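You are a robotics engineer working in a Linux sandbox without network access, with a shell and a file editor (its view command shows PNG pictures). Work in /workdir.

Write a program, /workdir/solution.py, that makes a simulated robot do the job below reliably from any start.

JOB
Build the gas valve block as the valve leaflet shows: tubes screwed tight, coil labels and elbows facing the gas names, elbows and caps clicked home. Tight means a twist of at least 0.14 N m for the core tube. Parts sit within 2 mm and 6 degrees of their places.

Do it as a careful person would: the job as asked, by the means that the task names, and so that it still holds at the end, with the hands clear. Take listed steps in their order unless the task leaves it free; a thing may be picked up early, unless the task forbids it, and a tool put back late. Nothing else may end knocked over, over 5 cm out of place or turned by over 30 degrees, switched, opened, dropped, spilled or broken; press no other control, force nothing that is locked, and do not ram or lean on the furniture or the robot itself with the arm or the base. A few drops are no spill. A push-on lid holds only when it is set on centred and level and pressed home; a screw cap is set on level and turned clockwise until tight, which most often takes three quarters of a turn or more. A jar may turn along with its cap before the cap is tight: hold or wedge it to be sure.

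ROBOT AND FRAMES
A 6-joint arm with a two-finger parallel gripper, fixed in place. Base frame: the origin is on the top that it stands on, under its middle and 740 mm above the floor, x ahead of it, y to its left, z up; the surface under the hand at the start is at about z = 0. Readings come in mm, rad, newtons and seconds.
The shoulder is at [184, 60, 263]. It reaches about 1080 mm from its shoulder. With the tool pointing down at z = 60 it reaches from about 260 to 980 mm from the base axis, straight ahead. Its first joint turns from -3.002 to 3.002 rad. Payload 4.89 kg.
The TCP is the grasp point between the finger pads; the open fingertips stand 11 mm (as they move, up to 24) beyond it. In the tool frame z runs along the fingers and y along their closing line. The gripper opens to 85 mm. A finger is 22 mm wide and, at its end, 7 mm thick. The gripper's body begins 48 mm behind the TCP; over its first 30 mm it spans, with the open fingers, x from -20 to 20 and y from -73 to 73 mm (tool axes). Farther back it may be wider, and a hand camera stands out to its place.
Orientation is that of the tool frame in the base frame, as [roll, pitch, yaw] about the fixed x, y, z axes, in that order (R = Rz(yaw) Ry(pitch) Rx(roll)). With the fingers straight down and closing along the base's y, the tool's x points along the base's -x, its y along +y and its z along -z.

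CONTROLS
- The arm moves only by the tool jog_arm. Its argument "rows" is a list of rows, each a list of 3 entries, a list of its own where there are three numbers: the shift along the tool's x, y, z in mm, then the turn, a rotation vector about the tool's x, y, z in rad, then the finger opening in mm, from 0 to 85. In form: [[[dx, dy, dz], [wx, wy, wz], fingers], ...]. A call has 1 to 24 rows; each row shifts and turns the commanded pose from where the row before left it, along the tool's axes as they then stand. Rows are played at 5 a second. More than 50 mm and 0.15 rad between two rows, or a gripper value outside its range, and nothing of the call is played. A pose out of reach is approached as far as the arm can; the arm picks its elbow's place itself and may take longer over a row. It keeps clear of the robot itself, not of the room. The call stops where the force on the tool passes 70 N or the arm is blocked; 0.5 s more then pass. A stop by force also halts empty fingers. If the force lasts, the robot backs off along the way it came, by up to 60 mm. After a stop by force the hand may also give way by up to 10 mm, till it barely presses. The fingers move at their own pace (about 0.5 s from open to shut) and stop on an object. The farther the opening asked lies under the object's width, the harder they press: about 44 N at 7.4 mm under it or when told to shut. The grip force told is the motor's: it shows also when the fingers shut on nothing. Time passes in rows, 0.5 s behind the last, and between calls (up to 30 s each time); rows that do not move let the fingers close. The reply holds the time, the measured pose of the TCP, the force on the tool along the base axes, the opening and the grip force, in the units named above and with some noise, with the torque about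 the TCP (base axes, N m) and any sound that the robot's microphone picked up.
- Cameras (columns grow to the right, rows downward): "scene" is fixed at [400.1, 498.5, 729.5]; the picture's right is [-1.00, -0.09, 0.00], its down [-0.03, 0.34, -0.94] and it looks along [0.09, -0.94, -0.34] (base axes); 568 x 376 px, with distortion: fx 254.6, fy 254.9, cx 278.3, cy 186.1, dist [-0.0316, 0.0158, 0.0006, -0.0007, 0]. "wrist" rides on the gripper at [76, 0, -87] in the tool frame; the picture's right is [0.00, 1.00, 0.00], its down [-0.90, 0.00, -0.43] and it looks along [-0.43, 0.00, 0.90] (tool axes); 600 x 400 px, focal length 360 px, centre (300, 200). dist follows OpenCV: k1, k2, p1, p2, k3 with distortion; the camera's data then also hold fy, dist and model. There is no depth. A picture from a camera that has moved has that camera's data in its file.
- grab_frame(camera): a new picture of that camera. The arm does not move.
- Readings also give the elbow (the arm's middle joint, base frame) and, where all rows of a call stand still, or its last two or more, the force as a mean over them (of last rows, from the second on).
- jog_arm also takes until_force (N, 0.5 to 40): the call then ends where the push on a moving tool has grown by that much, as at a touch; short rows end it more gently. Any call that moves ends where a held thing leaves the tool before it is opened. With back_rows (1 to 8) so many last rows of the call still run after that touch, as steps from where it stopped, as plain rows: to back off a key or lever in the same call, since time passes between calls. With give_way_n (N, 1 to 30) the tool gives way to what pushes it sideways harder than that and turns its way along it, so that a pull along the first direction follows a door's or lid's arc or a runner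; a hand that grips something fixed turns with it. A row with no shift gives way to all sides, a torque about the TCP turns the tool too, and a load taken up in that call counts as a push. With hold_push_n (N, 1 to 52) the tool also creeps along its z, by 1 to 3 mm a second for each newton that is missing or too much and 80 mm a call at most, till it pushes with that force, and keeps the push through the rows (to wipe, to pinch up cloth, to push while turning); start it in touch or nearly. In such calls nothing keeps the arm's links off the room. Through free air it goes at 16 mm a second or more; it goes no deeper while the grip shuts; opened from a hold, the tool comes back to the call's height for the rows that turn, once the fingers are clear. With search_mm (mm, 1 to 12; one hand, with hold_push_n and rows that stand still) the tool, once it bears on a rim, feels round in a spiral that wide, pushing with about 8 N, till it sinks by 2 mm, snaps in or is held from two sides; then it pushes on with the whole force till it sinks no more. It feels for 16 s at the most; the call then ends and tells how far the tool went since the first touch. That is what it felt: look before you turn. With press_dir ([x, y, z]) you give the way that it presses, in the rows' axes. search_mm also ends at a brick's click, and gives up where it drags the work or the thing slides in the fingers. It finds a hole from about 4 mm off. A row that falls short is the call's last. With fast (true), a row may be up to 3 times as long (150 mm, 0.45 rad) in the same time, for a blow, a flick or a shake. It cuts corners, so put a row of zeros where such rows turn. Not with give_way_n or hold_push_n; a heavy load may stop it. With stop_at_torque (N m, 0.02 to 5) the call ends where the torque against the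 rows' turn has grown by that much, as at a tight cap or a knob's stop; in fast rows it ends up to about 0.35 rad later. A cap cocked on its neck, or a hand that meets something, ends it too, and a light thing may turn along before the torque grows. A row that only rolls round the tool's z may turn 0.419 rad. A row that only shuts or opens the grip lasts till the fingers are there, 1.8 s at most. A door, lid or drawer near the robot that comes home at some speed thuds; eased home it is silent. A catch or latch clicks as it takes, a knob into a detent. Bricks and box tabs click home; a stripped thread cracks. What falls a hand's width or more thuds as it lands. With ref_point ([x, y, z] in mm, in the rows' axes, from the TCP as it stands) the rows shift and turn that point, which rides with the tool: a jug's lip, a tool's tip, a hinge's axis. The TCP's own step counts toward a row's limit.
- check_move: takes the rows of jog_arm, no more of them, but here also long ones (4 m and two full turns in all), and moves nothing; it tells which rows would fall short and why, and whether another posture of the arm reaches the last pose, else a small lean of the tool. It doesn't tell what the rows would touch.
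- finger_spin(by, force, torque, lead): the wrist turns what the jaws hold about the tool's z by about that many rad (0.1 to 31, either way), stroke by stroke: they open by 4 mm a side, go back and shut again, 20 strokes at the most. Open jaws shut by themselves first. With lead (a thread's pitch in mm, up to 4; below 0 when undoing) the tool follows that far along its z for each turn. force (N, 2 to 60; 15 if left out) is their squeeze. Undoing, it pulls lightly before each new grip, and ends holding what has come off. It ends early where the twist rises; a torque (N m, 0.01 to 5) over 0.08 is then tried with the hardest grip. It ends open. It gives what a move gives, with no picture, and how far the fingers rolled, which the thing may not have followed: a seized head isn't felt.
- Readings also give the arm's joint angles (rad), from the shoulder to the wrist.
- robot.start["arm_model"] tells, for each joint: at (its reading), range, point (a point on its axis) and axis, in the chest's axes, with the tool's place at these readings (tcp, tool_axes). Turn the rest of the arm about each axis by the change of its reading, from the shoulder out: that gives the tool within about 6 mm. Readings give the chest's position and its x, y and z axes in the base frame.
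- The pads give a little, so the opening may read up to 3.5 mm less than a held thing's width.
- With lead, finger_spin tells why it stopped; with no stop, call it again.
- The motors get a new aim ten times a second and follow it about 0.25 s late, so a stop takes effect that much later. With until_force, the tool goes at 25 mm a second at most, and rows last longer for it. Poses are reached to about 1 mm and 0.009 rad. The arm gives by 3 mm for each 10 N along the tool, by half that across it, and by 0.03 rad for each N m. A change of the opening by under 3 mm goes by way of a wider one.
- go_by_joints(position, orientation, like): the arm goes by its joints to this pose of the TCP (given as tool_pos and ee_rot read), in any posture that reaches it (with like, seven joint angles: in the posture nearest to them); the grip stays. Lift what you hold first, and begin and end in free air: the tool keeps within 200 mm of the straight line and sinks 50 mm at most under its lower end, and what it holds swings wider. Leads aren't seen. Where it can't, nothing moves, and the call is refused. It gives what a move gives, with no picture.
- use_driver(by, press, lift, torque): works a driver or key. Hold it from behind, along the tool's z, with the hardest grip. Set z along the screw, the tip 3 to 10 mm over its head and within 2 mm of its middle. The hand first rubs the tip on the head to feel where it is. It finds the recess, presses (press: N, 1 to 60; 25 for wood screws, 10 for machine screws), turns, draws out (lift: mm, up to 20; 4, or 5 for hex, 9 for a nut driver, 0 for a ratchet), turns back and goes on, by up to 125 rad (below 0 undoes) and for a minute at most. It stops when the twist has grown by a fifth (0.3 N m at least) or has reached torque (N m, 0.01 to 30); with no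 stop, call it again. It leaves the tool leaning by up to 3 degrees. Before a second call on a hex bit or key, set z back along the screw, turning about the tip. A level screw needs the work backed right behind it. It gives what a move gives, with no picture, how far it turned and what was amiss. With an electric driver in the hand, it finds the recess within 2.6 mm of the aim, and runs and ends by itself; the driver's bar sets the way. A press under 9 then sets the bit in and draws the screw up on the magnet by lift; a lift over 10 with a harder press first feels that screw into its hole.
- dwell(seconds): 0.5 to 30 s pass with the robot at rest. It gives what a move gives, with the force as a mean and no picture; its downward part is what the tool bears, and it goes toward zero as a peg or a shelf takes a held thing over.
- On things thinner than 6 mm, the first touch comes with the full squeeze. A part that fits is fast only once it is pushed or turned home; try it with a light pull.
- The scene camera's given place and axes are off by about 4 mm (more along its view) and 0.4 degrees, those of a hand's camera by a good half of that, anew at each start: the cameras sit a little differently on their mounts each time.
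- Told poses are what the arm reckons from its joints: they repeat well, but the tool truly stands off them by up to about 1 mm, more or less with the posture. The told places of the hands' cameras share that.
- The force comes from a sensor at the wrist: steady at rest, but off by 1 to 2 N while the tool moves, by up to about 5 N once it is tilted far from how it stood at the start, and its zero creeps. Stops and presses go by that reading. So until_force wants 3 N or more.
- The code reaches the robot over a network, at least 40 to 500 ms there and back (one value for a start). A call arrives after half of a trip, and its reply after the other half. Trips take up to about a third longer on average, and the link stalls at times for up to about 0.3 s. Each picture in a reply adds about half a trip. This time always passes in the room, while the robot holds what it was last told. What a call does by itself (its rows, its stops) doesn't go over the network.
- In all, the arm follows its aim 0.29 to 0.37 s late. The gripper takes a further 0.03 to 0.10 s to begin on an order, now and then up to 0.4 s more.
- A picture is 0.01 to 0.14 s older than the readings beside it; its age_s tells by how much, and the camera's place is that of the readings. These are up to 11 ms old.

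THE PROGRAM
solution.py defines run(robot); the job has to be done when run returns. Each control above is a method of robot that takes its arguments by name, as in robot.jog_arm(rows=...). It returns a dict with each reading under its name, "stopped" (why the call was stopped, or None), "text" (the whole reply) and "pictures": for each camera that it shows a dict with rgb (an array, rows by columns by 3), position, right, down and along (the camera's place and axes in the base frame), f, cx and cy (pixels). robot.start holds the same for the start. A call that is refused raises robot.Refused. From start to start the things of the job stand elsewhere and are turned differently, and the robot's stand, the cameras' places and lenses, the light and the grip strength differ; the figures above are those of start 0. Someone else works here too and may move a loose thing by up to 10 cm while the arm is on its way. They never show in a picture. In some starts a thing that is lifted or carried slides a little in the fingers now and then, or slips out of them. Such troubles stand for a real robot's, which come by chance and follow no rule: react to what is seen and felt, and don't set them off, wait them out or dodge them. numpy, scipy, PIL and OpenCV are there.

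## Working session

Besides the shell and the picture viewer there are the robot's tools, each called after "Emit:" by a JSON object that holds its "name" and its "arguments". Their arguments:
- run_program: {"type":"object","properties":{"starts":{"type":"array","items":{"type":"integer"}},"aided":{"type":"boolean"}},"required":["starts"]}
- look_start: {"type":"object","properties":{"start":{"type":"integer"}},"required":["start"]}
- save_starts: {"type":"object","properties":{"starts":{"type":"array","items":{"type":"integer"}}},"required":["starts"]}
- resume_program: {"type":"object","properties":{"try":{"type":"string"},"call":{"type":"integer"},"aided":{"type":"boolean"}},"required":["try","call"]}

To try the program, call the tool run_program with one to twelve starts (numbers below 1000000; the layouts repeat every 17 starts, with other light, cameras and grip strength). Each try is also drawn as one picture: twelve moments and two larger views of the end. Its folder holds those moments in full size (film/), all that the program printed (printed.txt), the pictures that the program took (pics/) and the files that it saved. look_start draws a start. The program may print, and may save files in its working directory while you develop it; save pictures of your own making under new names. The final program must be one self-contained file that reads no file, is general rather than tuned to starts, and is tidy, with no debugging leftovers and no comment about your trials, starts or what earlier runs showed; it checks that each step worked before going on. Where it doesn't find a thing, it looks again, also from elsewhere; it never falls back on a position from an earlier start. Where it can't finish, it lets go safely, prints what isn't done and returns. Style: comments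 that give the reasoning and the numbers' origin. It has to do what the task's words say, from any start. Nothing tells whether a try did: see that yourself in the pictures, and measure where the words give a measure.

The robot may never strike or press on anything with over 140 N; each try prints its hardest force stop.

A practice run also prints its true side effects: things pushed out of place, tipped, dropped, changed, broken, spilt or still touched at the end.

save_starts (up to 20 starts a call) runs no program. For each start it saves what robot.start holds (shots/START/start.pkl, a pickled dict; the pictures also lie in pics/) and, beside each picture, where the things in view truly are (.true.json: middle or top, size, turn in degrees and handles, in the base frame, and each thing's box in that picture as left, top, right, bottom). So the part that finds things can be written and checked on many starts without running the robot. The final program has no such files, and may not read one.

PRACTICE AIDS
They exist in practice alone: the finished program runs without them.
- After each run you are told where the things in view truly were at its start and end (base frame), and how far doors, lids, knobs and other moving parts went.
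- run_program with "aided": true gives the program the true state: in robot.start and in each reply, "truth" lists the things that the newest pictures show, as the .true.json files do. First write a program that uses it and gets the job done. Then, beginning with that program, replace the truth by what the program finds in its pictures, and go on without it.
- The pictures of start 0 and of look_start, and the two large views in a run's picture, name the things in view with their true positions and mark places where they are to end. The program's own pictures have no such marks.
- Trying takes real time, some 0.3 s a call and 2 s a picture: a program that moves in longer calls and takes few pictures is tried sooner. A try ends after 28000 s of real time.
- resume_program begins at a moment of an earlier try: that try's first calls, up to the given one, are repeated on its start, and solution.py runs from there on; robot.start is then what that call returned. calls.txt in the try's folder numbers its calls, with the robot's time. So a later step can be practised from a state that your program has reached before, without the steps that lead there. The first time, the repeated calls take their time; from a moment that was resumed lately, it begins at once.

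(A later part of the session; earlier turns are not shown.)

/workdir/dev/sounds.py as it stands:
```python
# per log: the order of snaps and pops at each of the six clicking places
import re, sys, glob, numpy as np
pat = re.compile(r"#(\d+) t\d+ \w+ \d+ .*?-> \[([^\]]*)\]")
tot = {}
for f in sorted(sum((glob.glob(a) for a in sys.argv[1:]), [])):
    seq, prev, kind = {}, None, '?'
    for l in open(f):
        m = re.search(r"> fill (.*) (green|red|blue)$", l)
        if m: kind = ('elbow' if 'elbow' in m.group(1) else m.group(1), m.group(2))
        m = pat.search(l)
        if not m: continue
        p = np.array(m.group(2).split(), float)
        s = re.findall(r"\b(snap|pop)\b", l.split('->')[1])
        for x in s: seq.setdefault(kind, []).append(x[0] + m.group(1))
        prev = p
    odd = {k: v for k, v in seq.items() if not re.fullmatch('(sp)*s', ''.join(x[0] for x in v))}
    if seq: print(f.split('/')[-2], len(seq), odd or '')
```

Emit:
{"name": "run_program", "arguments": {"starts": [234,174,205,147,216,221,232,235], "aided": true}}

```text
start 234: the program crashed; ended at 1181 s after 533 calls; force stops 0; side effects: none; picture: runs/042_start234/film.png
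truly, at the start (base frame, mm): valve plunger middle [897.0, -238.0, 20.0], turned -66.0 degrees; valve coil middle [225.0, -333.0, 22.0], turned 112.0 degrees; valve plunger middle [617.0, -173.0, 20.0], turned -36.0 degrees; valve coil middle [356.0, -390.0, 17.0], turned 154.0 degrees; valve plunger middle [654.0, -173.0, 20.0], turned 157.0 degrees; valve coil middle [485.0, -188.0, 17.0], turned 56.0 degrees; core tube middle [751.0, -188.0, 30.0], turned 80.0 degrees; coil cap middle [346.0, -168.0, 6.0], turned -138.0 degrees; green hose elbow middle [816.0, -143.0, 8.0], turned -156.0 degrees; core tube middle [864.0, -349.0, 30.0], turned 178.0 degrees; coil cap middle [574.0, -164.0, 6.0], turned 164.0 degrees; red hose elbow middle [659.0, -106.0, 8.0], turned -146.0 degrees; core tube middle [455.0, -408.0, 30.0], turned -138.0 degrees; coil cap middle [288.0, -284.0, 11.0], turned 57.0 degrees; blue hose elbow middle [836.0, -421.0, 9.0], turned 95.0 degrees; valve leaflet middle [500.0, -540.0, 133.0], turned 180.0 degrees
truly, at the end (base frame, mm): valve coil middle [434.0, -312.0, 72.0], turned -180.0 degrees; valve coil middle [500.0, -313.0, 72.0], turned -180.0 degrees; valve coil middle [565.0, -312.0, 72.0], turned 178.0 degrees; coil cap middle [500.0, -307.0, 97.0], turned -136.0 degrees; green hose elbow middle [566.0, -257.0, 47.0], turned -179.0 degrees; coil cap middle [566.0, -307.0, 97.0], turned 149.0 degrees; red hose elbow middle [500.0, -257.0, 47.0], turned -180.0 degrees; core tube middle [566.0, -307.0, 67.0], turned -115.0 degrees; coil cap middle [434.0, -307.0, 97.0], turned 78.0 degrees; blue hose elbow middle [434.0, -257.0, 47.0], turned -180.0 degrees; gas manifold middle [500.0, -289.0, 22.0], turned -180.0 degrees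; coil rack middle [260.0, -274.0, 8.0], turned 176.0 degrees; valve leaflet middle [500.0, -540.0, 133.0], turned 180.0 degrees; plunger rack middle [744.0, -294.0, 10.0], turned 179.0 degrees
cb:pop after 4N
Traceback (most recent call last):
  File "solution.py", line 2190, in run
    job.build()
    ~~~~~~~~~^^
  File "solution.py", line 2371, in _build
    rounds()
    ~~~~~~^^
  File "solution.py", line 2359, in rounds
    if step not in self.done: self.fill(*step)
                              ~~~~~~~~~^^^^^^^
  File "solution.py", line 2313, in <lambda>
    Job.fill = lambda self, *a: (_dump if a[1] == 'green' else _fill)(self, *a)
                                ~~~~~~~~~~~~~~~~~~~~~~~~~~~~~~~~~~~~~^^^^^^^^^^
  File "solution.py", line 2312, in _dump
    return _fill(self, *a)
  File "solution.py", line 2253, in g
    log(f'> {name}', *map(_d, a), *[f'{n}={_d(v)}' for n, v in k.items()]); _S['depth'] += 1
    ~~~^^^^^^^^^^^^^^^^^^^^^^^^^^^^^^^^^^^^^^^^^^^^^^^^^^^^^^^^^^^^^^^^^^^
  File "solution.py", line 2204, in log
    def log(*a): print('  ' * _S['depth'] + ' '.join(map(str, a)), file=_LOG)
                 ~~~~~^^^^^^^^^^^^^^^^^^^^^^^^^^^^^^^^^^^^^^^^^^^^^^^^^^^^^^^
TypeError: list.append() takes no keyword arguments

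During handling of the above exception, another exception occurred:

Traceback (most recent call last):
  File "solution.py", line 2317, in run
    try: _run(_Proxy(robot))
         ~~~~^^^^^^^^^^^^^^^
  File "solution.py", line 2194, in run
    job.come_free()
    ~~~~~~~~~~~~~^^
  File "solution.py", line 2253, in g
    log(f'> {name}', *map(_d, a), *[f'{n}={_d(v)}' for n, v in k.items()]); _S['depth'] += 1
    ~~~^^^^^^^^^^^^^^^^^^^^^^^^^^^^^^^^^^^^^^^^^^^^^^^^^^^^^^^^^^^^^^^^^^^
  File "solution.py", line 2204, in log
    def log(*a): print('  ' * _S['depth'] + ' '.join(map(str, a)), file=_LOG)
                 ~~~~~^^^^^^^^^^^^^^^^^^^^^^^^^^^^^^^^^^^^^^^^^^^^^^^^^^^^^^^
TypeError: list.append() takes no keyword arguments

During handling of the above exception, another exception occurred:

Traceback (most recent call last):
  File "solution.py", line 2319, in run
    s = traceback.format_exc(); log(s); _print(s[-600:])
                                ~~~^^^
  File "solution.py", line 2204, in log
    def log(*a): print('  ' * _S['depth'] + ' '.join(map(str, a)), file=_LOG)
                 ~~~~~^^^^^^^^^^^^^^^^^^^^^^^^^^^^^^^^^^^^^^^^^^^^^^^^^^^^^^^
TypeError: list.append() takes no keyword arguments

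start 174: the program crashed; ended at 1336 s after 597 calls; force stops 0; side effects: none; picture: runs/042_start174/film.png
truly, at the start (base frame, mm): valve plunger middle [415.0, 588.0, 20.0], turned -66.0 degrees; valve coil middle [228.0, 353.0, 22.0], turned 22.0 degrees; valve plunger middle [150.0, 866.0, 20.0], turned -147.0 degrees; valve coil middle [173.0, 596.0, 17.0], turned -36.0 degrees; valve plunger middle [405.0, 534.0, 20.0], turned -110.0 degrees; valve coil middle [451.0, 276.0, 17.0], turned -159.0 degrees; core tube middle [255.0, 899.0, 30.0], turned -93.0 degrees; coil cap middle [336.0, 164.0, 6.0], turned -12.0 degrees; green hose elbow middle [391.0, 681.0, 8.0], turned 148.0 degrees; core tube middle [158.0, 716.0, 30.0], turned -97.0 degrees; coil cap middle [238.0, 189.0, 6.0], turned 112.0 degrees; red hose elbow middle [160.0, 936.0, 8.0], turned 70.0 degrees; core tube middle [414.0, 886.0, 30.0], turned -123.0 degrees; coil cap middle [394.0, 465.0, 6.0], turned 49.0 degrees; blue hose elbow middle [162.0, 770.0, 9.0], turned 40.0 degrees; gas manifold middle [290.0, 550.0, 22.0], turned -90.0 degrees
truly, at the end (base frame, mm): valve coil middle [313.0, 549.0, 72.0], turned -91.0 degrees; valve coil middle [313.0, 615.0, 72.0], turned -91.0 degrees; valve coil middle [312.0, 484.0, 72.0], turned -90.0 degrees; coil cap middle [308.0, 616.0, 97.0], turned 35.0 degrees; green hose elbow middle [257.0, 616.0, 47.0], turned -90.0 degrees; core tube middle [308.0, 615.0, 67.0], turned -115.0 degrees; coil cap middle [307.0, 484.0, 95.0], turned 144.0 degrees; red hose elbow middle [257.0, 550.0, 47.0], turned -91.0 degrees; coil cap middle [307.0, 550.0, 97.0], turned 63.0 degrees; blue hose elbow middle [257.0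, 484.0, 47.0], turned -90.0 degrees; gas manifold middle [289.0, 549.0, 22.0], turned -90.0 degrees; coil rack middle [290.0, 315.0, 8.0], turned -90.0 degrees; valve leaflet middle [560.0, 619.0, 133.0], turned -89.0 degrees; plunger rack middle [290.0, 785.0, 10.0], turned -90.0 degrees; blue heel post middle [278.0, 62.0, 27.0], turned -90.0 degrees
cb:pop after 0N
Traceback (most recent call last):
  File "solution.py", line 2190, in run
    job.build()
    ~~~~~~~~~^^
  File "solution.py", line 2371, in _build
    rounds()
    ~~~~~~^^
  File "solution.py", line 2359, in rounds
    if step not in self.done: self.fill(*step)
                              ~~~~~~~~~^^^^^^^
  File "solution.py", line 2313, in <lambda>
    Job.fill = lambda self, *a: (_dump if a[1] == 'green' else _fill)(self, *a)
                                ~~~~~~~~~~~~~~~~~~~~~~~~~~~~~~~~~~~~~^^^^^^^^^^
  File "solution.py", line 2312, in _dump
    return _fill(self, *a)
  File "solution.py", line 2253, in g
    log(f'> {name}', *map(_d, a), *[f'{n}={_d(v)}' for n, v in k.items()]); _S['depth'] += 1
    ~~~^^^^^^^^^^^^^^^^^^^^^^^^^^^^^^^^^^^^^^^^^^^^^^^^^^^^^^^^^^^^^^^^^^^
  File "solution.py", line 2204, in log
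    def log(*a): print('  ' * _S['depth'] + ' '.join(map(str, a)), file=_LOG)
                 ~~~~~^^^^^^^^^^^^^^^^^^^^^^^^^^^^^^^^^^^^^^^^^^^^^^^^^^^^^^^
TypeError: list.append() takes no keyword arguments

During handling of the above exception, another exception occurred:

Traceback (most recent call last):
  File "solution.py", line 2317, in run
    try: _run(_Proxy(robot))
         ~~~~^^^^^^^^^^^^^^^
  File "solution.py", line 2194, in run
    job.come_free()
    ~~~~~~~~~~~~~^^
  File "solution.py", line 2253, in g
    log(f'> {name}', *map(_d, a), *[f'{n}={_d(v)}' for n, v in k.items()]); _S['depth'] += 1
    ~~~^^^^^^^^^^^^^^^^^^^^^^^^^^^^^^^^^^^^^^^^^^^^^^^^^^^^^^^^^^^^^^^^^^^
  File "solution.py", line 2204, in log
    def log(*a): print('  ' * _S['depth'] + ' '.join(map(str, a)), file=_LOG)
                 ~~~~~^^^^^^^^^^^^^^^^^^^^^^^^^^^^^^^^^^^^^^^^^^^^^^^^^^^^^^^
TypeError: list.append() takes no keyword arguments

During handling of the above exception, another exception occurred:

Traceback (most recent call last):
  File "solution.py", line 2319, in run
    s = traceback.format_exc(); log(s); _print(s[-600:])
                                ~~~^^^
  File "solution.py", line 2204, in log
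    def log(*a): print('  ' * _S['depth'] + ' '.join(map(str, a)), file=_LOG)
                 ~~~~~^^^^^^^^^^^^^^^^^^^^^^^^^^^^^^^^^^^^^^^^^^^^^^^^^^^^^^^
TypeError: list.append() takes no keyword arguments

start 205: the program crashed; ended at 1238 s after 613 calls; force stops 0; side effects: none; picture: runs/042_start205/film.png
truly, at the start (base frame, mm): valve plunger middle [448.0, 857.0, 20.0], turned -64.0 degrees; valve coil middle [118.0, 427.0, 17.0], turned 63.0 degrees; valve plunger middle [385.0, 819.0, 20.0], turned -49.0 degrees; valve coil middle [410.0, 329.0, 17.0], turned 102.0 degrees; valve plunger middle [183.0, 583.0, 20.0], turned -96.0 degrees; valve coil middle [181.0, 501.0, 17.0], turned -141.0 degrees; core tube middle [383.0, 604.0, 30.0], turned 3.0 degrees; coil cap middle [341.0, 136.0, 6.0], turned 179.0 degrees; green hose elbow middle [426.0, 944.0, 8.0], turned -16.0 degrees; core tube middle [153.0, 648.0, 30.0], turned -132.0 degrees; coil cap middle [406.0, 269.0, 6.0], turned 130.0 degrees; red hose elbow middle [448.0, 734.0, 8.0], turned 67.0 degrees; core tube middle [412.0, 699.0, 30.0], turned 23.0 degrees; coil cap middle [151.0, 242.0, 6.0], turned -62.0 degrees; blue hose elbow middle [262.0, 892.0, 9.0], turned -47.0 degrees; coil rack middle [290.0, 315.0, 8.0], turned -90.0 degrees
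truly, at the end (base frame, mm): valve coil middle [313.0, 549.0, 72.0], turned -90.0 degrees; valve coil middle [313.0, 483.0, 72.0], turned -90.0 degrees; valve coil middle [313.0, 615.0, 72.0], turned -90.0 degrees; core tube middle [308.0, 615.0, 67.0], turned 16.0 degrees; coil cap middle [308.0, 549.0, 95.0], turned -135.0 degrees; green hose elbow middle [257.0, 615.0, 47.0], turned -90.0 degrees; coil cap middle [308.0, 615.0, 97.0], turned 166.0 degrees; red hose elbow middle [257.0, 549.0, 47.0], turned -90.0 degrees; coil cap middle [307.0, 483.0, 97.0], turned -61.0 degrees; blue hose elbow middle [257.0, 483.0, 47.0], turned -89.0 degrees; gas manifold middle [289.0, 549.0, 22.0], turned -90.0 degrees; coil rack middle [290.0, 315.0, 8.0], turned -90.0 degrees; valve leaflet middle [564.0, 508.0, 133.0], turned -91.0 degrees; plunger rack middle [253.0, 779.0, 10.0], turned -93.0 degrees; blue heel post middle [278.0, 62.0, 27.0], turned -90.0 degrees; red guide post middle [386.0, 62.0, 43.0], turned -90.0 degrees
cb:pop after 1N
Traceback (most recent call last):
  File "solution.py", line 2190, in run
    job.build()
    ~~~~~~~~~^^
  File "solution.py", line 2371, in _build
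    rounds()
    ~~~~~~^^
  File "solution.py", line 2359, in rounds
    if step not in self.done: self.fill(*step)
                              ~~~~~~~~~^^^^^^^
  File "solution.py", line 2313, in <lambda>
    Job.fill = lambda self, *a: (_dump if a[1] == 'green' else _fill)(self, *a)
                                ~~~~~~~~~~~~~~~~~~~~~~~~~~~~~~~~~~~~~^^^^^^^^^^
  File "solution.py", line 2312, in _dump
    return _fill(self, *a)
  File "solution.py", line 2253, in g
    log(f'> {name}', *map(_d, a), *[f'{n}={_d(v)}' for n, v in k.items()]); _S['depth'] += 1
    ~~~^^^^^^^^^^^^^^^^^^^^^^^^^^^^^^^^^^^^^^^^^^^^^^^^^^^^^^^^^^^^^^^^^^^
  File "solution.py", line 2204, in log
    def log(*a): print('  ' * _S['depth'] + ' '.join(map(str, a)), file=_LOG)
                 ~~~~~^^^^^^^^^^^^^^^^^^^^^^^^^^^^^^^^^^^^^^^^^^^^^^^^^^^^^^^
TypeError: list.append() takes no keyword arguments

During handling of the above exception, another exception occurred:

Traceback (most recent call last):
  File "solution.py", line 2317, in run
    try: _run(_Proxy(robot))
         ~~~~^^^^^^^^^^^^^^^
  File "solution.py", line 2194, in run
    job.come_free()
    ~~~~~~~~~~~~~^^
  File "solution.py", line 2253, in g
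    log(f'> {name}', *map(_d, a), *[f'{n}={_d(v)}' for n, v in k.items()]); _S['depth'] += 1
    ~~~^^^^^^^^^^^^^^^^^^^^^^^^^^^^^^^^^^^^^^^^^^^^^^^^^^^^^^^^^^^^^^^^^^^
  File "solution.py", line 2204, in log
    def log(*a): print('  ' * _S['depth'] + ' '.join(map(str, a)), file=_LOG)
                 ~~~~~^^^^^^^^^^^^^^^^^^^^^^^^^^^^^^^^^^^^^^^^^^^^^^^^^^^^^^^
TypeError: list.append() takes no keyword arguments

During handling of the above exception, another exception occurred:

Traceback (most recent call last):
  File "solution.py", line 2319, in run
    s = traceback.format_exc(); log(s); _print(s[-600:])
                                ~~~^^^
  File "solution.py", line 2204, in log
    def log(*a): print('  ' * _S['depth'] + ' '.join(map(str, a)), file=_LOG)
                 ~~~~~^^^^^^^^^^^^^^^^^^^^^^^^^^^^^^^^^^^^^^^^^^^^^^^^^^^^^^^
TypeError: list.append() takes no keyword arguments

start 147: the program ran to its end; ended at 1266 s after 523 calls; force stops 0; side effects: none; picture: runs/042_start147/film.png
truly, at the start (base frame, mm): valve plunger middle [134.0, 906.0, 20.0], turned -42.0 degrees; valve coil middle [59.0, 477.0, 17.0], turned 166.0 degrees; valve plunger middle [23.0, 813.0, 20.0], turned 64.0 degrees; valve coil middle [109.0, 630.0, 17.0], turned 109.0 degrees; valve plunger middle [123.0, 977.0, 20.0], turned 65.0 degrees; valve coil middle [119.0, 306.0, 17.0], turned -110.0 degrees; core tube middle [142.0, 846.0, 30.0], turned 50.0 degrees; coil cap middle [122.0, 511.0, 6.0], turned 92.0 degrees; green hose elbow middle [57.0, 738.0, 8.0], turned -32.0 degrees; core tube middle [117.0, 565.0, 30.0], turned -159.0 degrees; coil cap middle [365.0, 602.0, 6.0], turned -165.0 degrees; red hose elbow middle [449.0,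 897.0, 8.0], turned -59.0 degrees; core tube middle [347.0, 776.0, 30.0], turned -47.0 degrees; coil cap middle [274.0, 237.0, 6.0], turned -90.0 degrees; blue hose elbow middle [408.0, 941.0, 9.0], turned -7.0 degrees
truly, at the end (base frame, mm): valve coil middle [59.0, 477.0, 17.0], turned 166.0 degrees; valve coil middle [109.0, 630.0, 17.0], turned 109.0 degrees; core tube middle [257.0, 584.0, 67.0], turned 33.0 degrees; coil cap middle [122.0, 511.0, 6.0], turned 92.0 degrees; green hose elbow middle [207.0, 716.0, 46.0], turned -90.0 degrees; core tube middle [257.0, 650.0, 67.0], turned -176.0 degrees; coil cap middle [365.0, 602.0, 6.0], turned -165.0 degrees; red hose elbow middle [207.0, 650.0, 46.0], turned -89.0 degrees; core tube middle [258.0, 716.0, 67.0], turned -32.0 degrees; blue hose elbow middle [420.0, 964.0, 8.0], turned 13.0 degrees; gas manifold middle [239.0, 650.0, 22.0], turned -90.0 degrees; valve leaflet middle [499.0, 641.0, 133.0], turned -91.0 degrees; plunger rack middle [255.0, 876.0, 10.0], turned -92.0 degrees; coil rack middle [293.0, 406.0, 8.0], turned -93.0 degrees
core tube, green station: the tube does not get tight
core tube, green station: the tube does not get tight
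core tube, green station: the tube does not get tight
twist red -0.01/0 0.24/0 0.18/0 0.15/0 0.17/0 0.14/0 0.12/0 0.11/0 0.01/0 -0.00/0 0.01/0 0.10/0 0.15/0 0.23/0
red elbow, red station: the part is not between the fingers
blue elbow, blue station: no such part is in reach
blue elbow, blue station: no such part is in reach
blue elbow, blue station: no such part is in reach
Stopped: the blue elbow of the blue station could not be fitted.
Not done: blue elbow (blue), coil (green), coil (red), coil (blue), cap (green), cap (red), cap (blue)
calls 523 cpu 128 MB 418

start 216: the program crashed; ended at 1212 s after 576 calls; force stops 0; side effects: none; picture: runs/042_start216/film.png
truly, at the start (base frame, mm): valve plunger middle [348.0, 720.0, 20.0], turned -59.0 degrees; valve coil middle [40.0, 563.0, 17.0], turned 170.0 degrees; valve plunger middle [361.0, 930.0, 20.0], turned -98.0 degrees; valve coil middle [43.0, 487.0, 17.0], turned 57.0 degrees; valve plunger middle [53.0, 622.0, 20.0], turned 76.0 degrees; valve coil middle [128.0, 212.0, 17.0], turned 177.0 degrees; core tube middle [127.0, 623.0, 30.0], turned 103.0 degrees; coil cap middle [351.0, 462.0, 6.0], turned -89.0 degrees; green hose elbow middle [67.0, 849.0, 8.0], turned -71.0 degrees; core tube middle [209.0, 931.0, 30.0], turned -5.0 degrees; coil cap middle [299.0, 232.0, 6.0], turned 61.0 degrees; red hose elbow middle [104.0, 782.0, 8.0], turned -47.0 degrees; core tube middle [95.0, 736.0, 30.0], turned -131.0 degrees; coil cap middle [102.0, 380.0, 6.0], turned 52.0 degrees; blue hose elbow middle [361.0, 527.0, 9.0], turned 52.0 degrees; gas manifold middle [240.0, 600.0, 22.0], turned -90.0 degrees
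truly, at the end (base frame, mm): valve coil middle [263.0, 665.0, 72.0], turned -90.0 degrees; valve coil middle [263.0, 599.0, 72.0], turned -89.0 degrees; valve coil middle [263.0, 533.0, 72.0], turned -90.0 degrees; core tube middle [257.0, 665.0, 67.0], turned 91.0 degrees; coil cap middle [257.0, 665.0, 97.0], turned -74.0 degrees; green hose elbow middle [207.0, 665.0, 47.0], turned -89.0 degrees; coil cap middle [257.0, 533.0, 97.0], turned 90.0 degrees; red hose elbow middle [207.0, 599.0, 47.0], turned -90.0 degrees; coil cap middle [257.0, 599.0, 97.0], turned 55.0 degrees; blue hose elbow middle [207.0, 533.0, 47.0], turned -89.0 degrees; gas manifold middle [239.0, 599.0, 22.0], turned -90.0 degrees; coil rack middle [240.0, 365.0, 8.0], turned -90.0 degrees; valve leaflet middle [492.0, 649.0, 133.0], turned -92.0 degrees; plunger rack middle [240.0, 835.0, 10.0], turned -90.0 degrees; red guide post middle [336.0, 112.0, 43.0], turned -90.0 degrees
cb:pop after 3N
Traceback (most recent call last):
  File "solution.py", line 2190, in run
    job.build()
    ~~~~~~~~~^^
  File "solution.py", line 2371, in _build
    rounds()
    ~~~~~~^^
  File "solution.py", line 2359, in rounds
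    if step not in self.done: self.fill(*step)
                              ~~~~~~~~~^^^^^^^
  File "solution.py", line 2313, in <lambda>
    Job.fill = lambda self, *a: (_dump if a[1] == 'green' else _fill)(self, *a)
                                ~~~~~~~~~~~~~~~~~~~~~~~~~~~~~~~~~~~~~^^^^^^^^^^
  File "solution.py", line 2312, in _dump
    return _fill(self, *a)
  File "solution.py", line 2253, in g
    log(f'> {name}', *map(_d, a), *[f'{n}={_d(v)}' for n, v in k.items()]); _S['depth'] += 1
    ~~~^^^^^^^^^^^^^^^^^^^^^^^^^^^^^^^^^^^^^^^^^^^^^^^^^^^^^^^^^^^^^^^^^^^
  File "solution.py", line 2204, in log
    def log(*a): print('  ' * _S['depth'] + ' '.join(map(str, a)), file=_LOG)
                 ~~~~~^^^^^^^^^^^^^^^^^^^^^^^^^^^^^^^^^^^^^^^^^^^^^^^^^^^^^^^
TypeError: list.append() takes no keyword arguments

During handling of the above exception, another exception occurred:

Traceback (most recent call last):
  File "solution.py", line 2317, in run
    try: _run(_Proxy(robot))
         ~~~~^^^^^^^^^^^^^^^
  File "solution.py", line 2194, in run
    job.come_free()
    ~~~~~~~~~~~~~^^
  File "solution.py", line 2253, in g
    log(f'> {name}', *map(_d, a), *[f'{n}={_d(v)}' for n, v in k.items()]); _S['depth'] += 1
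    ~~~^^^^^^^^^^^^^^^^^^^^^^^^^^^^^^^^^^^^^^^^^^^^^^^^^^^^^^^^^^^^^^^^^^^
  File "solution.py", line 2204, in log
    def log(*a): print('  ' * _S['depth'] + ' '.join(map(str, a)), file=_LOG)
                 ~~~~~^^^^^^^^^^^^^^^^^^^^^^^^^^^^^^^^^^^^^^^^^^^^^^^^^^^^^^^
TypeError: list.append() takes no keyword arguments

During handling of the above exception, another exception occurred:

Traceback (most recent call last):
  File "solution.py", line 2319, in run
    s = traceback.format_exc(); log(s); _print(s[-600:])
                                ~~~^^^
  File "solution.py", line 2204, in log
    def log(*a): print('  ' * _S['depth'] + ' '.join(map(str, a)), file=_LOG)
                 ~~~~~^^^^^^^^^^^^^^^^^^^^^^^^^^^^^^^^^^^^^^^^^^^^^^^^^^^^^^^
TypeError: list.append() takes no keyword arguments

start 221: the program crashed; ended at 1349 s after 622 calls; force stops 0; side effects: none; picture: runs/042_start221/film.png
truly, at the start (base frame, mm): valve plunger middle [592.0, -388.0, 20.0], turned -146.0 degrees; valve coil middle [207.0, -434.0, 17.0], turned -89.0 degrees; valve plunger middle [899.0, -345.0, 20.0], turned -48.0 degrees; valve coil middle [289.0, -306.0, 22.0], turned 153.0 degrees; valve plunger middle [763.0, -166.0, 20.0], turned -92.0 degrees; valve coil middle [236.0, -128.0, 17.0], turned 112.0 degrees; core tube middle [837.0, -384.0, 30.0], turned -62.0 degrees; coil cap middle [606.0, -161.0, 6.0], turned 40.0 degrees; green hose elbow middle [673.0, -436.0, 8.0], turned -26.0 degrees; core tube middle [715.0, -135.0, 12.0], turned -167.0 degrees; coil cap middle [396.0, -197.0, 6.0], turned 71.0 degrees; red hose elbow middle [861.0, -173.0, 9.0], turned 96.0 degrees; core tube middle [760.0, -443.0, 30.0], turned 77.0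 degrees; coil cap middle [328.0, -251.0, 11.0], turned -81.0 degrees; blue hose elbow middle [673.0, -70.0, 8.0], turned 157.0 degrees; valve leaflet middle [488.0, -550.0, 133.0], turned 179.0 degrees
truly, at the end (base frame, mm): valve coil middle [500.0, -313.0, 72.0], turned 180.0 degrees; valve coil middle [566.0, -313.0, 72.0], turned 180.0 degrees; valve coil middle [433.0, -313.0, 72.0], turned 180.0 degrees; coil cap middle [566.0, -308.0, 97.0], turned 29.0 degrees; green hose elbow middle [566.0, -258.0, 47.0], turned 180.0 degrees; coil cap middle [500.0, -308.0, 97.0], turned 73.0 degrees; red hose elbow middle [500.0, -257.0, 47.0], turned 180.0 degrees; core tube middle [566.0, -308.0, 67.0], turned 74.0 degrees; coil cap middle [434.0, -307.0, 97.0], turned -66.0 degrees; blue hose elbow middle [434.0, -257.0, 47.0], turned 179.0 degrees; gas manifold middle [500.0, -290.0, 22.0], turned 180.0 degrees; coil rack middle [246.0, -284.0, 8.0], turned -178.0 degrees; valve leaflet middle [488.0, -550.0, 133.0], turned 179.0 degrees; plunger rack middle [735.0, -290.0, 10.0], turned -180.0 degrees
cb:pop after 7N
Traceback (most recent call last):
  File "solution.py", line 2190, in run
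    job.build()
    ~~~~~~~~~^^
  File "solution.py", line 2371, in _build
    rounds()
    ~~~~~~^^
  File "solution.py", line 2359, in rounds
    if step not in self.done: self.fill(*step)
                              ~~~~~~~~~^^^^^^^
  File "solution.py", line 2313, in <lambda>
    Job.fill = lambda self, *a: (_dump if a[1] == 'green' else _fill)(self, *a)
                                ~~~~~~~~~~~~~~~~~~~~~~~~~~~~~~~~~~~~~^^^^^^^^^^
  File "solution.py", line 2312, in _dump
    return _fill(self, *a)
  File "solution.py", line 2253, in g
    log(f'> {name}', *map(_d, a), *[f'{n}={_d(v)}' for n, v in k.items()]); _S['depth'] += 1
    ~~~^^^^^^^^^^^^^^^^^^^^^^^^^^^^^^^^^^^^^^^^^^^^^^^^^^^^^^^^^^^^^^^^^^^
  File "solution.py", line 2204, in log
    def log(*a): print('  ' * _S['depth'] + ' '.join(map(str, a)), file=_LOG)
                 ~~~~~^^^^^^^^^^^^^^^^^^^^^^^^^^^^^^^^^^^^^^^^^^^^^^^^^^^^^^^
TypeError: list.append() takes no keyword arguments

During handling of the above exception, another exception occurred:

Traceback (most recent call last):
  File "solution.py", line 2317, in run
    try: _run(_Proxy(robot))
         ~~~~^^^^^^^^^^^^^^^
  File "solution.py", line 2194, in run
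    job.come_free()
    ~~~~~~~~~~~~~^^
  File "solution.py", line 2253, in g
    log(f'> {name}', *map(_d, a), *[f'{n}={_d(v)}' for n, v in k.items()]); _S['depth'] += 1
    ~~~^^^^^^^^^^^^^^^^^^^^^^^^^^^^^^^^^^^^^^^^^^^^^^^^^^^^^^^^^^^^^^^^^^^
  File "solution.py", line 2204, in log
    def log(*a): print('  ' * _S['depth'] + ' '.join(map(str, a)), file=_LOG)
                 ~~~~~^^^^^^^^^^^^^^^^^^^^^^^^^^^^^^^^^^^^^^^^^^^^^^^^^^^^^^^
TypeError: list.append() takes no keyword arguments

During handling of the above exception, another exception occurred:

Traceback (most recent call last):
  File "solution.py", line 2319, in run
    s = traceback.format_exc(); log(s); _print(s[-600:])
                                ~~~^^^
  File "solution.py", line 2204, in log
    def log(*a): print('  ' * _S['depth'] + ' '.join(map(str, a)), file=_LOG)
                 ~~~~~^^^^^^^^^^^^^^^^^^^^^^^^^^^^^^^^^^^^^^^^^^^^^^^^^^^^^^^
TypeError: list.append() takes no keyword arguments

start 232: the program crashed; ended at 1327 s after 608 calls; force stops 0; side effects: none; picture: runs/042_start232/film.png
truly, at the start (base frame, mm): valve plunger middle [133.0, 907.0, 20.0], turned -42.0 degrees; valve coil middle [59.0, 477.0, 17.0], turned 166.0 degrees; valve plunger middle [23.0, 813.0, 20.0], turned 64.0 degrees; valve coil middle [108.0, 630.0, 17.0], turned 109.0 degrees; valve plunger middle [123.0, 977.0, 20.0], turned 65.0 degrees; valve coil middle [119.0, 306.0, 17.0], turned -110.0 degrees; core tube middle [142.0, 846.0, 30.0], turned 50.0 degrees; coil cap middle [121.0, 511.0, 6.0], turned 92.0 degrees; green hose elbow middle [57.0, 738.0, 8.0], turned -32.0 degrees; core tube middle [117.0, 565.0, 30.0], turned -159.0 degrees; coil cap middle [365.0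, 602.0, 6.0], turned -165.0 degrees; red hose elbow middle [449.0, 898.0, 8.0], turned -58.0 degrees; core tube middle [347.0, 776.0, 30.0], turned -46.0 degrees; coil cap middle [274.0, 237.0, 6.0], turned -90.0 degrees; blue hose elbow middle [407.0, 941.0, 9.0], turned -7.0 degrees; gas manifold middle [240.0, 650.0, 22.0], turned -90.0 degrees
truly, at the end (base frame, mm): valve coil middle [263.0, 649.0, 72.0], turned -90.0 degrees; valve coil middle [263.0, 716.0, 72.0], turned -90.0 degrees; valve coil middle [263.0, 584.0, 72.0], turned -90.0 degrees; coil cap middle [257.0, 716.0, 96.0], turned 89.0 degrees; green hose elbow middle [207.0, 716.0, 47.0], turned -90.0 degrees; coil cap middle [257.0, 584.0, 97.0], turned -164.0 degrees; red hose elbow middle [207.0, 650.0, 47.0], turned -90.0 degrees; core tube middle [257.0, 716.0, 67.0], turned -43.0 degrees; coil cap middle [257.0, 650.0, 97.0], turned -53.0 degrees; blue hose elbow middle [207.0, 584.0, 46.0], turned -90.0 degrees; gas manifold middle [239.0, 650.0, 22.0], turned -90.0 degrees; coil rack middle [292.0, 406.0, 8.0], turned -93.0 degrees; valve leaflet middle [498.0, 641.0, 133.0], turned -91.0 degrees; plunger rack middle [255.0, 876.0, 10.0], turned -92.0 degrees; blue heel post middle [228.0, 162.0, 27.0], turned -90.0 degrees
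cb:pop after 6N
Traceback (most recent call last):
  File "solution.py", line 2190, in run
    job.build()
    ~~~~~~~~~^^
  File "solution.py", line 2371, in _build
    rounds()
    ~~~~~~^^
  File "solution.py", line 2359, in rounds
    if step not in self.done: self.fill(*step)
                              ~~~~~~~~~^^^^^^^
  File "solution.py", line 2313, in <lambda>
    Job.fill = lambda self, *a: (_dump if a[1] == 'green' else _fill)(self, *a)
                                ~~~~~~~~~~~~~~~~~~~~~~~~~~~~~~~~~~~~~^^^^^^^^^^
  File "solution.py", line 2312, in _dump
    return _fill(self, *a)
  File "solution.py", line 2253, in g
    log(f'> {name}', *map(_d, a), *[f'{n}={_d(v)}' for n, v in k.items()]); _S['depth'] += 1
    ~~~^^^^^^^^^^^^^^^^^^^^^^^^^^^^^^^^^^^^^^^^^^^^^^^^^^^^^^^^^^^^^^^^^^^
  File "solution.py", line 2204, in log
    def log(*a): print('  ' * _S['depth'] + ' '.join(map(str, a)), file=_LOG)
                 ~~~~~^^^^^^^^^^^^^^^^^^^^^^^^^^^^^^^^^^^^^^^^^^^^^^^^^^^^^^^
TypeError: list.append() takes no keyword arguments

During handling of the above exception, another exception occurred:

Traceback (most recent call last):
  File "solution.py", line 2317, in run
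    try: _run(_Proxy(robot))
         ~~~~^^^^^^^^^^^^^^^
  File "solution.py", line 2194, in run
    job.come_free()
    ~~~~~~~~~~~~~^^
  File "solution.py", line 2253, in g
    log(f'> {name}', *map(_d, a), *[f'{n}={_d(v)}' for n, v in k.items()]); _S['depth'] += 1
    ~~~^^^^^^^^^^^^^^^^^^^^^^^^^^^^^^^^^^^^^^^^^^^^^^^^^^^^^^^^^^^^^^^^^^^
  File "solution.py", line 2204, in log
    def log(*a): print('  ' * _S['depth'] + ' '.join(map(str, a)), file=_LOG)
                 ~~~~~^^^^^^^^^^^^^^^^^^^^^^^^^^^^^^^^^^^^^^^^^^^^^^^^^^^^^^^
TypeError: list.append() takes no keyword arguments

During handling of the above exception, another exception occurred:

Traceback (most recent call last):
  File "solution.py", line 2319, in run
    s = traceback.format_exc(); log(s); _print(s[-600:])
                                ~~~^^^
  File "solution.py", line 2204, in log
    def log(*a): print('  ' * _S['depth'] + ' '.join(map(str, a)), file=_LOG)
                 ~~~~~^^^^^^^^^^^^^^^^^^^^^^^^^^^^^^^^^^^^^^^^^^^^^^^^^^^^^^^
TypeError: list.append() takes no keyword arguments

start 235: the program crashed; ended at 1620 s after 721 calls; force stops 0; side effects: none; picture: runs/042_start235/film.png
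truly, at the start (base frame, mm): valve plunger middle [-13.0, 697.0, 20.0], turned 141.0 degrees; valve coil middle [101.0, 342.0, 17.0], turned 163.0 degrees; valve plunger middle [370.0, 559.0, 20.0], turned -39.0 degrees; valve coil middle [366.0, 674.0, 17.0], turned 12.0 degrees; valve coil middle [303.0, 285.0, 22.0], turned -10.0 degrees; core tube middle [111.0, 950.0, 30.0], turned 72.0 degrees; coil cap middle [47.0, 438.0, 6.0], turned 8.0 degrees; green hose elbow middle [295.0, 736.0, 16.0], turned 177.0 degrees; core tube middle [316.0, 982.0, 30.0], turned 93.0 degrees; coil cap middle [131.0, 522.0, 6.0], turned -109.0 degrees; red hose elbow middle [315.0, 633.0, 8.0], turned 0.0 degrees; core tube middle [129.0, 661.0, 30.0], turned 100.0 degrees; coil cap middle [349.0, 507.0, 6.0], turned -134.0 degrees; blue hose elbow middle [325.0, 583.0, 9.0], turned -163.0 degrees; coil rack middle [240.0, 365.0, 8.0], turned -90.0 degrees; gas manifold middle [240.0, 600.0, 22.0], turned -90.0 degrees
truly, at the end (base frame, mm): valve coil middle [263.0, 534.0, 72.0], turned -90.0 degrees; valve coil middle [262.0, 666.0, 72.0], turned -90.0 degrees; valve coil middle [263.0, 600.0, 72.0], turned -90.0 degrees; coil cap middle [257.0, 666.0, 97.0], turned 0.0 degrees; green hose elbow middle [207.0, 666.0, 47.0], turned -89.0 degrees; coil cap middle [257.0, 600.0, 97.0], turned -118.0 degrees; red hose elbow middle [207.0, 600.0, 47.0], turned -90.0 degrees; core tube middle [257.0, 666.0, 67.0], turned 95.0 degrees; coil cap middle [257.0, 534.0, 95.0], turned -121.0 degrees; blue hose elbow middle [207.0, 534.0, 47.0], turned -90.0 degrees; gas manifold middle [239.0, 600.0, 22.0], turned -90.0 degrees; coil rack middle [240.0, 365.0, 8.0], turned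 -90.0 degrees; valve leaflet middle [508.0, 616.0, 133.0], turned -92.0 degrees; plunger rack middle [240.0, 835.0, 10.0], turned -90.0 degrees
cb:pop after 0N
Traceback (most recent call last):
  File "solution.py", line 2190, in run
    job.build()
    ~~~~~~~~~^^
  File "solution.py", line 2371, in _build
    rounds()
    ~~~~~~^^
  File "solution.py", line 2359, in rounds
    if step not in self.done: self.fill(*step)
                              ~~~~~~~~~^^^^^^^
  File "solution.py", line 2313, in <lambda>
    Job.fill = lambda self, *a: (_dump if a[1] == 'green' else _fill)(self, *a)
                                ~~~~~~~~~~~~~~~~~~~~~~~~~~~~~~~~~~~~~^^^^^^^^^^
  File "solution.py", line 2312, in _dump
    return _fill(self, *a)
  File "solution.py", line 2253, in g
    log(f'> {name}', *map(_d, a), *[f'{n}={_d(v)}' for n, v in k.items()]); _S['depth'] += 1
    ~~~^^^^^^^^^^^^^^^^^^^^^^^^^^^^^^^^^^^^^^^^^^^^^^^^^^^^^^^^^^^^^^^^^^^
  File "solution.py", line 2204, in log
    def log(*a): print('  ' * _S['depth'] + ' '.join(map(str, a)), file=_LOG)
                 ~~~~~^^^^^^^^^^^^^^^^^^^^^^^^^^^^^^^^^^^^^^^^^^^^^^^^^^^^^^^
TypeError: list.append() takes no keyword arguments

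During handling of the above exception, another exception occurred:

Traceback (most recent call last):
  File "solution.py", line 2317, in run
    try: _run(_Proxy(robot))
         ~~~~^^^^^^^^^^^^^^^
  File "solution.py", line 2194, in run
    job.come_free()
    ~~~~~~~~~~~~~^^
  File "solution.py", line 2253, in g
    log(f'> {name}', *map(_d, a), *[f'{n}={_d(v)}' for n, v in k.items()]); _S['depth'] += 1
    ~~~^^^^^^^^^^^^^^^^^^^^^^^^^^^^^^^^^^^^^^^^^^^^^^^^^^^^^^^^^^^^^^^^^^^
  File "solution.py", line 2204, in log
    def log(*a): print('  ' * _S['depth'] + ' '.join(map(str, a)), file=_LOG)
                 ~~~~~^^^^^^^^^^^^^^^^^^^^^^^^^^^^^^^^^^^^^^^^^^^^^^^^^^^^^^^
TypeError: list.append() takes no keyword arguments

During handling of the above exception, another exception occurred:

Traceback (most recent call last):
  File "solution.py", line 2319, in run
    s = traceback.format_exc(); log(s); _print(s[-600:])
                                ~~~^^^
  File "solution.py", line 2204, in log
    def log(*a): print('  ' * _S['depth'] + ' '.join(map(str, a)), file=_LOG)
                 ~~~~~^^^^^^^^^^^^^^^^^^^^^^^^^^^^^^^^^^^^^^^^^^^^^^^^^^^^^^^
TypeError: list.append() takes no keyword arguments
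```

```bash
cd /workdir; for d in runs/042_*; do echo "== ${d##*_}"; sed '/^Traceback/,$d' $d/printed.txt | grep -v "^calls" | sed "s/np.float64//g; s/, [a-z]* station//" | cut -c1-200; done | grep -v "no such part" | head -50; python dev/sounds.py 'runs/042_*/log.txt' | cut -c1-60 >/dev/null
```

```text
== start147
core tube: the tube does not get tight
core tube: the tube does not get tight
core tube: the tube does not get tight
twist red -0.01/0 0.24/0 0.18/0 0.15/0 0.17/0 0.14/0 0.12/0 0.11/0 0.01/0 -0.00/0 0.01/0 0.10/0 0.15/0 0.23/0
red elbow: the part is not between the fingers
Stopped: the blue elbow of the blue station could not be fitted.
Not done: blue elbow (blue), coil (green), coil (red), coil (blue), cap (green), cap (red), cap (blue)
== start174
core tube: the part slipped out
twist red -0.03/0 0.15/0 0.15/0 0.16/0 0.13/0 0.13/0 0.11/0 0.02/0 0.01/0 0.01/0 0.06/0 0.15/0 0.22/0 0.24/-1
built; true z [('elbow', 46.0), ('l cap', 96.0)]
pull: gg:pop after 0N rr:pop after 7N bb:pop after 4N cg:pop after 3N cr:pop after 0N cb:pop after 0N
== start205
twist red -0.03/0 0.11/0 0.07/0 0.09/0 -0.01/0 0.01/0 -0.00/0 -0.03/0 0.08/0 0.11/0 0.20/-1 0.24/-1 0.23/-2 0.23/-2
green elbow: the part does not stand where it was put
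built; true z [('elbow', 46.0), ('l cap', 96.0)]
pull: gg:pop after 5N rr:pop after 8N bb:pop after 6N cg:pop after 0N cr:pop after 0N cb:pop after 1N
== start216
twist red -0.01/0 0.20/0 0.20/0 0.17/0 0.16/0 0.15/0 0.15/0 0.14/0 0.10/0 0.12/0 0.08/0 0.09/0 0.08/0 0.08/0
built; true z [('elbow', 46.0), ('l cap', 95.0)]
pull: gg:pop after 0N rr:pop after 7N bb:pop after 5N cg:pop after 0N cr:pop after 7N cb:pop after 3N
== start221
twist red -0.14/0 0.12/0 0.11/0 0.14/0 0.13/0 0.14/0 0.08/0 0.09/0 0.05/0 0.05/0 0.02/0 -0.00/0 -0.03/0 -0.00/0
red elbow: the part slipped out
built; true z [('elbow', 46.0), ('l cap', 96.0)]
pull: gg:pop after 6N rr:pop after 3N bb:pop after 4N cg:pop after 1N cr:pop after 1N cb:pop after 7N
== start232
twist red 0.02/0 0.19/-1 0.20/-1 0.20/-2 0.19/-3 0.17/-3 0.20/-4 0.23/-5 0.22/-6 0.23/-7 0.21/-7 0.24/-8 0.24/-9 0.23/-9
red elbow: the part does not stand where it was put
built; true z [('elbow', 46.0), ('l cap', 96.0)]
pull: gg:pop after 9N rr:pop after 3N bb:pop after 0N cg:pop after 0N cr:pop after 1N cb:pop after 6N
== start234
twist red -0.00/0 0.24/-1 0.24/-2 0.24/-3 0.24/-3 0.23/-5 0.24/-5 0.30/-6
built; true z [('elbow', 46.0), ('l cap', 96.0)]
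pull: gg:pop after 0N rr:pop after 0N bb:pop after 4N cg:pop after 1N cr:pop after 3N cb:pop after 4N
== start235
plunger: the part slipped out
twist red 0.02/0 0.13/-1 0.06/0 0.09/0 0.07/-1 0.10/-1 0.07/0 0.06/0 0.04/0 0.07/0 0.04/0 -0.00/0 0.02/0 0.03/0
blue elbow: the part slipped out
coil: the part lies otherwise than it seemed
built; true z [('elbow', 46.0), ('l cap', 95.0), ('l cap', 96.0)]
pull: gg:pop after 1N rr:pop after 1N bb:pop after 3N cg:pop after 3N cr:pop after 1N cb:pop after 0N
```

```bash
cd /workdir; f=runs/042_start147/log.txt; grep -E " fin |> screw|MISHAP" $f | sed "s/{'by'/{by/; s/'lead.*}//" | cut -c1-140 | head -22; echo; n=$(grep -n "> fill blue elbow" $f | cut -d: -f1); sed -n "$n,\$p" $f | grep -E "> carry|recheck|MISHAP|w(1|2|3)[0-9]\.[0-9] .*FORCE|jog 2 " | cut -c1-150 | head -16
```

```text
  > screw_tight <core tube [-66.  20.  40.] t0> <target [-66.  20.  40.]>
    #159 t282 fin 0 {by: 12,  -> [-67.1  20.   72.3] F[ 0.3 -0.4  0.6] w41.7  
    #160 t327 fin 0 {by: 12,  -> [-67.4  19.6  72.6] F[ 0.2 -0.6  0. ] w42.0 the twist at the wrist rose to the torque asked for 
    #161 t359 fin 0 {by: -4,  -> [-68.2  19.4  73.5] F[ 0.4 -0.3  0.9] w42.0  
    ! MISHAP the tube does not get tight
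  > screw_tight <core tube [-66.   19.8  40. ] t0> <target [-66.  20.  40.]>
    #191 t430 fin 0 {by: 12,  -> [-67.3  20.5  73.4] F[ 0.1 -0.2  0.8] w41.7 the twist at the wrist rose to the torque asked for 
    #192 t462 fin 0 {by: -4,  -> [-66.8  20.1  74.6] F[-0.1  0.3  0.8] w41.7  
    ! MISHAP the tube does not get tight
  > screw_tight <core tube [-65.9  19.7  40. ] t0> <target [-66.  20.  40.]>
    #222 t530 fin 0 {by: 12,  -> [-66.9  19.5  74. ] F[-0.1 -0.6  0.6] w41.7 the twist at the wrist rose to the torque asked for 
    #223 t562 fin 0 {by: -4,  -> [-67.   19.5  74.6] F[-0.2  0.   1.5] w41.7  
    ! MISHAP the tube does not get tight
  > screw_tight <core tube [-66.   20.   37.7] t0> <target [-66.  20.  40.]>
    #260 t637 fin 0 {by: 12,  -> [-66.9  19.8  70.4] F[-0.1 -0.1  0.7] w42.0 the twist at the wrist rose to the torque asked for 
  > screw_tight <core tube [-0. 20. 40.] t0> <target [-0. 20. 40.]>
    #287 t722 fin 0 {by: 12,  -> [-0.7 19.7 71.9] F[0.  0.3 1.2] w42.0  
    #288 t766 fin 0 {by: 12,  -> [-0.6 19.8 70.3] F[0.  0.5 1.4] w42.3 the twist at the wrist rose to the torque asked for 
  > screw_tight <core tube [66. 20. 40.] t0> <target [66. 20. 40.]>
    #315 t857 fin 0 {by: 12,  -> [65.8 19.4 71.8] F[0.  0.  1.4] w42.0  
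    #316 t902 fin 0 {by: 12,  -> [66.2 19.  71.7] F[-0.2 -0.2  1.2] w42.3 the twist at the wrist rose to the torque asked for 
      ! MISHAP the part is not between the fingers

  ! MISHAP the blue elbow of the blue station could not be fitted
```

```bash
cd /workdir; f=runs/042_start147/log.txt; n=$(grep -n "> fill red elbow" $f | cut -d: -f1); sed -n "$n,\$p" $f | grep -E "> carry|> fill|recheck <(blue|red) el|MISHAP|thud|jog [0-9]+ \{'until_force': 6|jog 2 " | sed "s/{'until_force': 6.0}/uf/; s/stopped in row/row/" | cut -c1-158 | head -22; ls runs/042_start147/st; grep -n "^def pick_option" -B1 -A24 src/s6_plan.py | cut -c1-140
```

```text
> fill red elbow red
  > carry <blue elbow [-291.8  169.7   19.3] t33> <move c6.5 w16 o32 lean 33/37> <target [-102.1 -201.2   20.7]> None
        recheck <blue elbow [-293.6  170.3   19.3] t33> moved 1.9 e0.59 c0.77 [err [ 0.  -2.3 -0.3] tilt 33/37 yaw -7] 
      #403 t1051 jog 3 uf -> [-286.8  160.9   38.3] F[ 0.2  1.2 -0.3] w31.6  
      #404 t1052 jog 2  -> [-287.   161.4   38.2] F[-0.1  0.9  0.2] w0.0  
      #405 t1054 jog 2  -> [-286.9  161.4   38.2] F[-0.3  1.   0.3] w32.0  
      ! MISHAP the part is not between the fingers
    ! MISHAP the part is not between the fingers
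    recheck <blue elbow [-298.   176.3   13.8] t28> moved 9.3 e0.09 c0.30 [err [ -6.9 -21.8  -4.7] tilt 28/90 yaw -19] GONE
  > carry <red elbow [-254.1  201.8    8. ] t90> <move c12.5 w32 o48 lean 45/45> <target [-103.4 -200.6    8. ]> None
        recheck <red elbow [-254.2  201.3    8. ] t90> moved 0.5 e0.81 c0.84 [err [-0.8 -1.1 -0. ] tilt 90/90 yaw 73] 
      #455 t1145 jog 3 uf -> [-246.5  191.3   28.2] F[ 0.1  1.1 -0.6] w48.5  
      #456 t1146 jog 2  -> [-246.5  191.4   28.3] F[ 0.3  1.5 -0.6] w33.2  
      #461 t1157 jog 7 uf -> [ -89.7 -208.    28.4] F[ 0.5  1.6 -0.8] w32.8  
      #462 t1159 jog 2  -> [ -89.7 -208.1   28.4] F[ 0.8  1.7 -0.7] w40.5  
    recheck <red elbow [-102.4 -201.1    8. ] t90> moved 1.0 e0.78 c0.88 [err [-0.1 -1.8  0. ] tilt 90/90 yaw -155] 
  > carry <red elbow [-102.4 -201.1    8. ] t90> <move c14.3 w32 o48 lean 60/30> <target [  0. -22.  53.]> [2]
        #466 t1164 jog 2  -> [ -57.4 -257.3   54.5] F[ 1.2  1.8 -1.2] w40.5  
        recheck <red elbow [-102.2 -201.2    8. ] t90> moved 0.2 e0.80 c0.92 [err [-0.2 -1.8  0. ] tilt 90/90 yaw -154] 
      #470 t1171 jog 3 uf -> [ -84.3 -213.1   23.4] F[ 0.3  1.7 -0.8] w48.5  
      #471 t1172 jog 2  -> [ -84.9 -212.9   24.1] F[ 0.7  1.4 -1.6] w32.5  
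      #477 t1183 jog 2 uf -> [ 15.9 -30.2  92.3] F[-0.5  0.3  0.5] w32.5  
0070_plunger_green.pkl
0134_tube_green.pkl
0366_elbow_green.pkl
252-
253:def pick_option(world, part, tool, width):
254-    """The cost of this pick, the opening for it and the way out with the part."""
255-    others, held = world.bodies(part), Part(part.kind, inverse(tool) @ part.pose)
256-    way_in = [tool @ shift(z=-back) for back in (0, 14, 30, 45, HOVER)]
257-    cost, opening = min((extra + crowding(others, [(tool, width), *((stage, wide) for stage in way_in)]), wide)
258-                        for wide, extra in ((width + 16, 0), (width + 8, 1.5)))
259-    if cost < np.inf and clearance([part], tool, opening) > 1:
260-        for way in ways_out(tool):
261-            stages = [step @ tool for step in way]
262-            between = [stage for a, b in zip(stages, stages[1:]) for stage in line(a, b, 12)]
263-            if (clearance(others, stages[0], width) > 1
264-                    and all(clearance([], stage, width, held) > 3 for stage in between)
265-                    and all(clearance(others, stage, width, held) > 2 for stage in stages[1:])):
266-                # Fingers that close on a slope are apt to tip the part over before they hold it.
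267-                return cost + 10 * abs(tool[2, 1]), opening, way
268-    return np.inf, None, None
269-
270-
271-def place_cost(bodies, tool, width, entry):
272-    return crowding(bodies, [(tool @ shift(z=-back), width + LET_GO) for back in (0, 20, 40, HOVER)]
273-                    + [(shift(z=up) @ tool, width) for up in (0, entry / 2, entry + 15)])
274-
275-
276-def plan_moves(world, part, target, start, skew=0, twist=0, firm=True):
277-    """Ways to take a part to the target in one grip, the best first; twist turns the grips about the vertical."""
```

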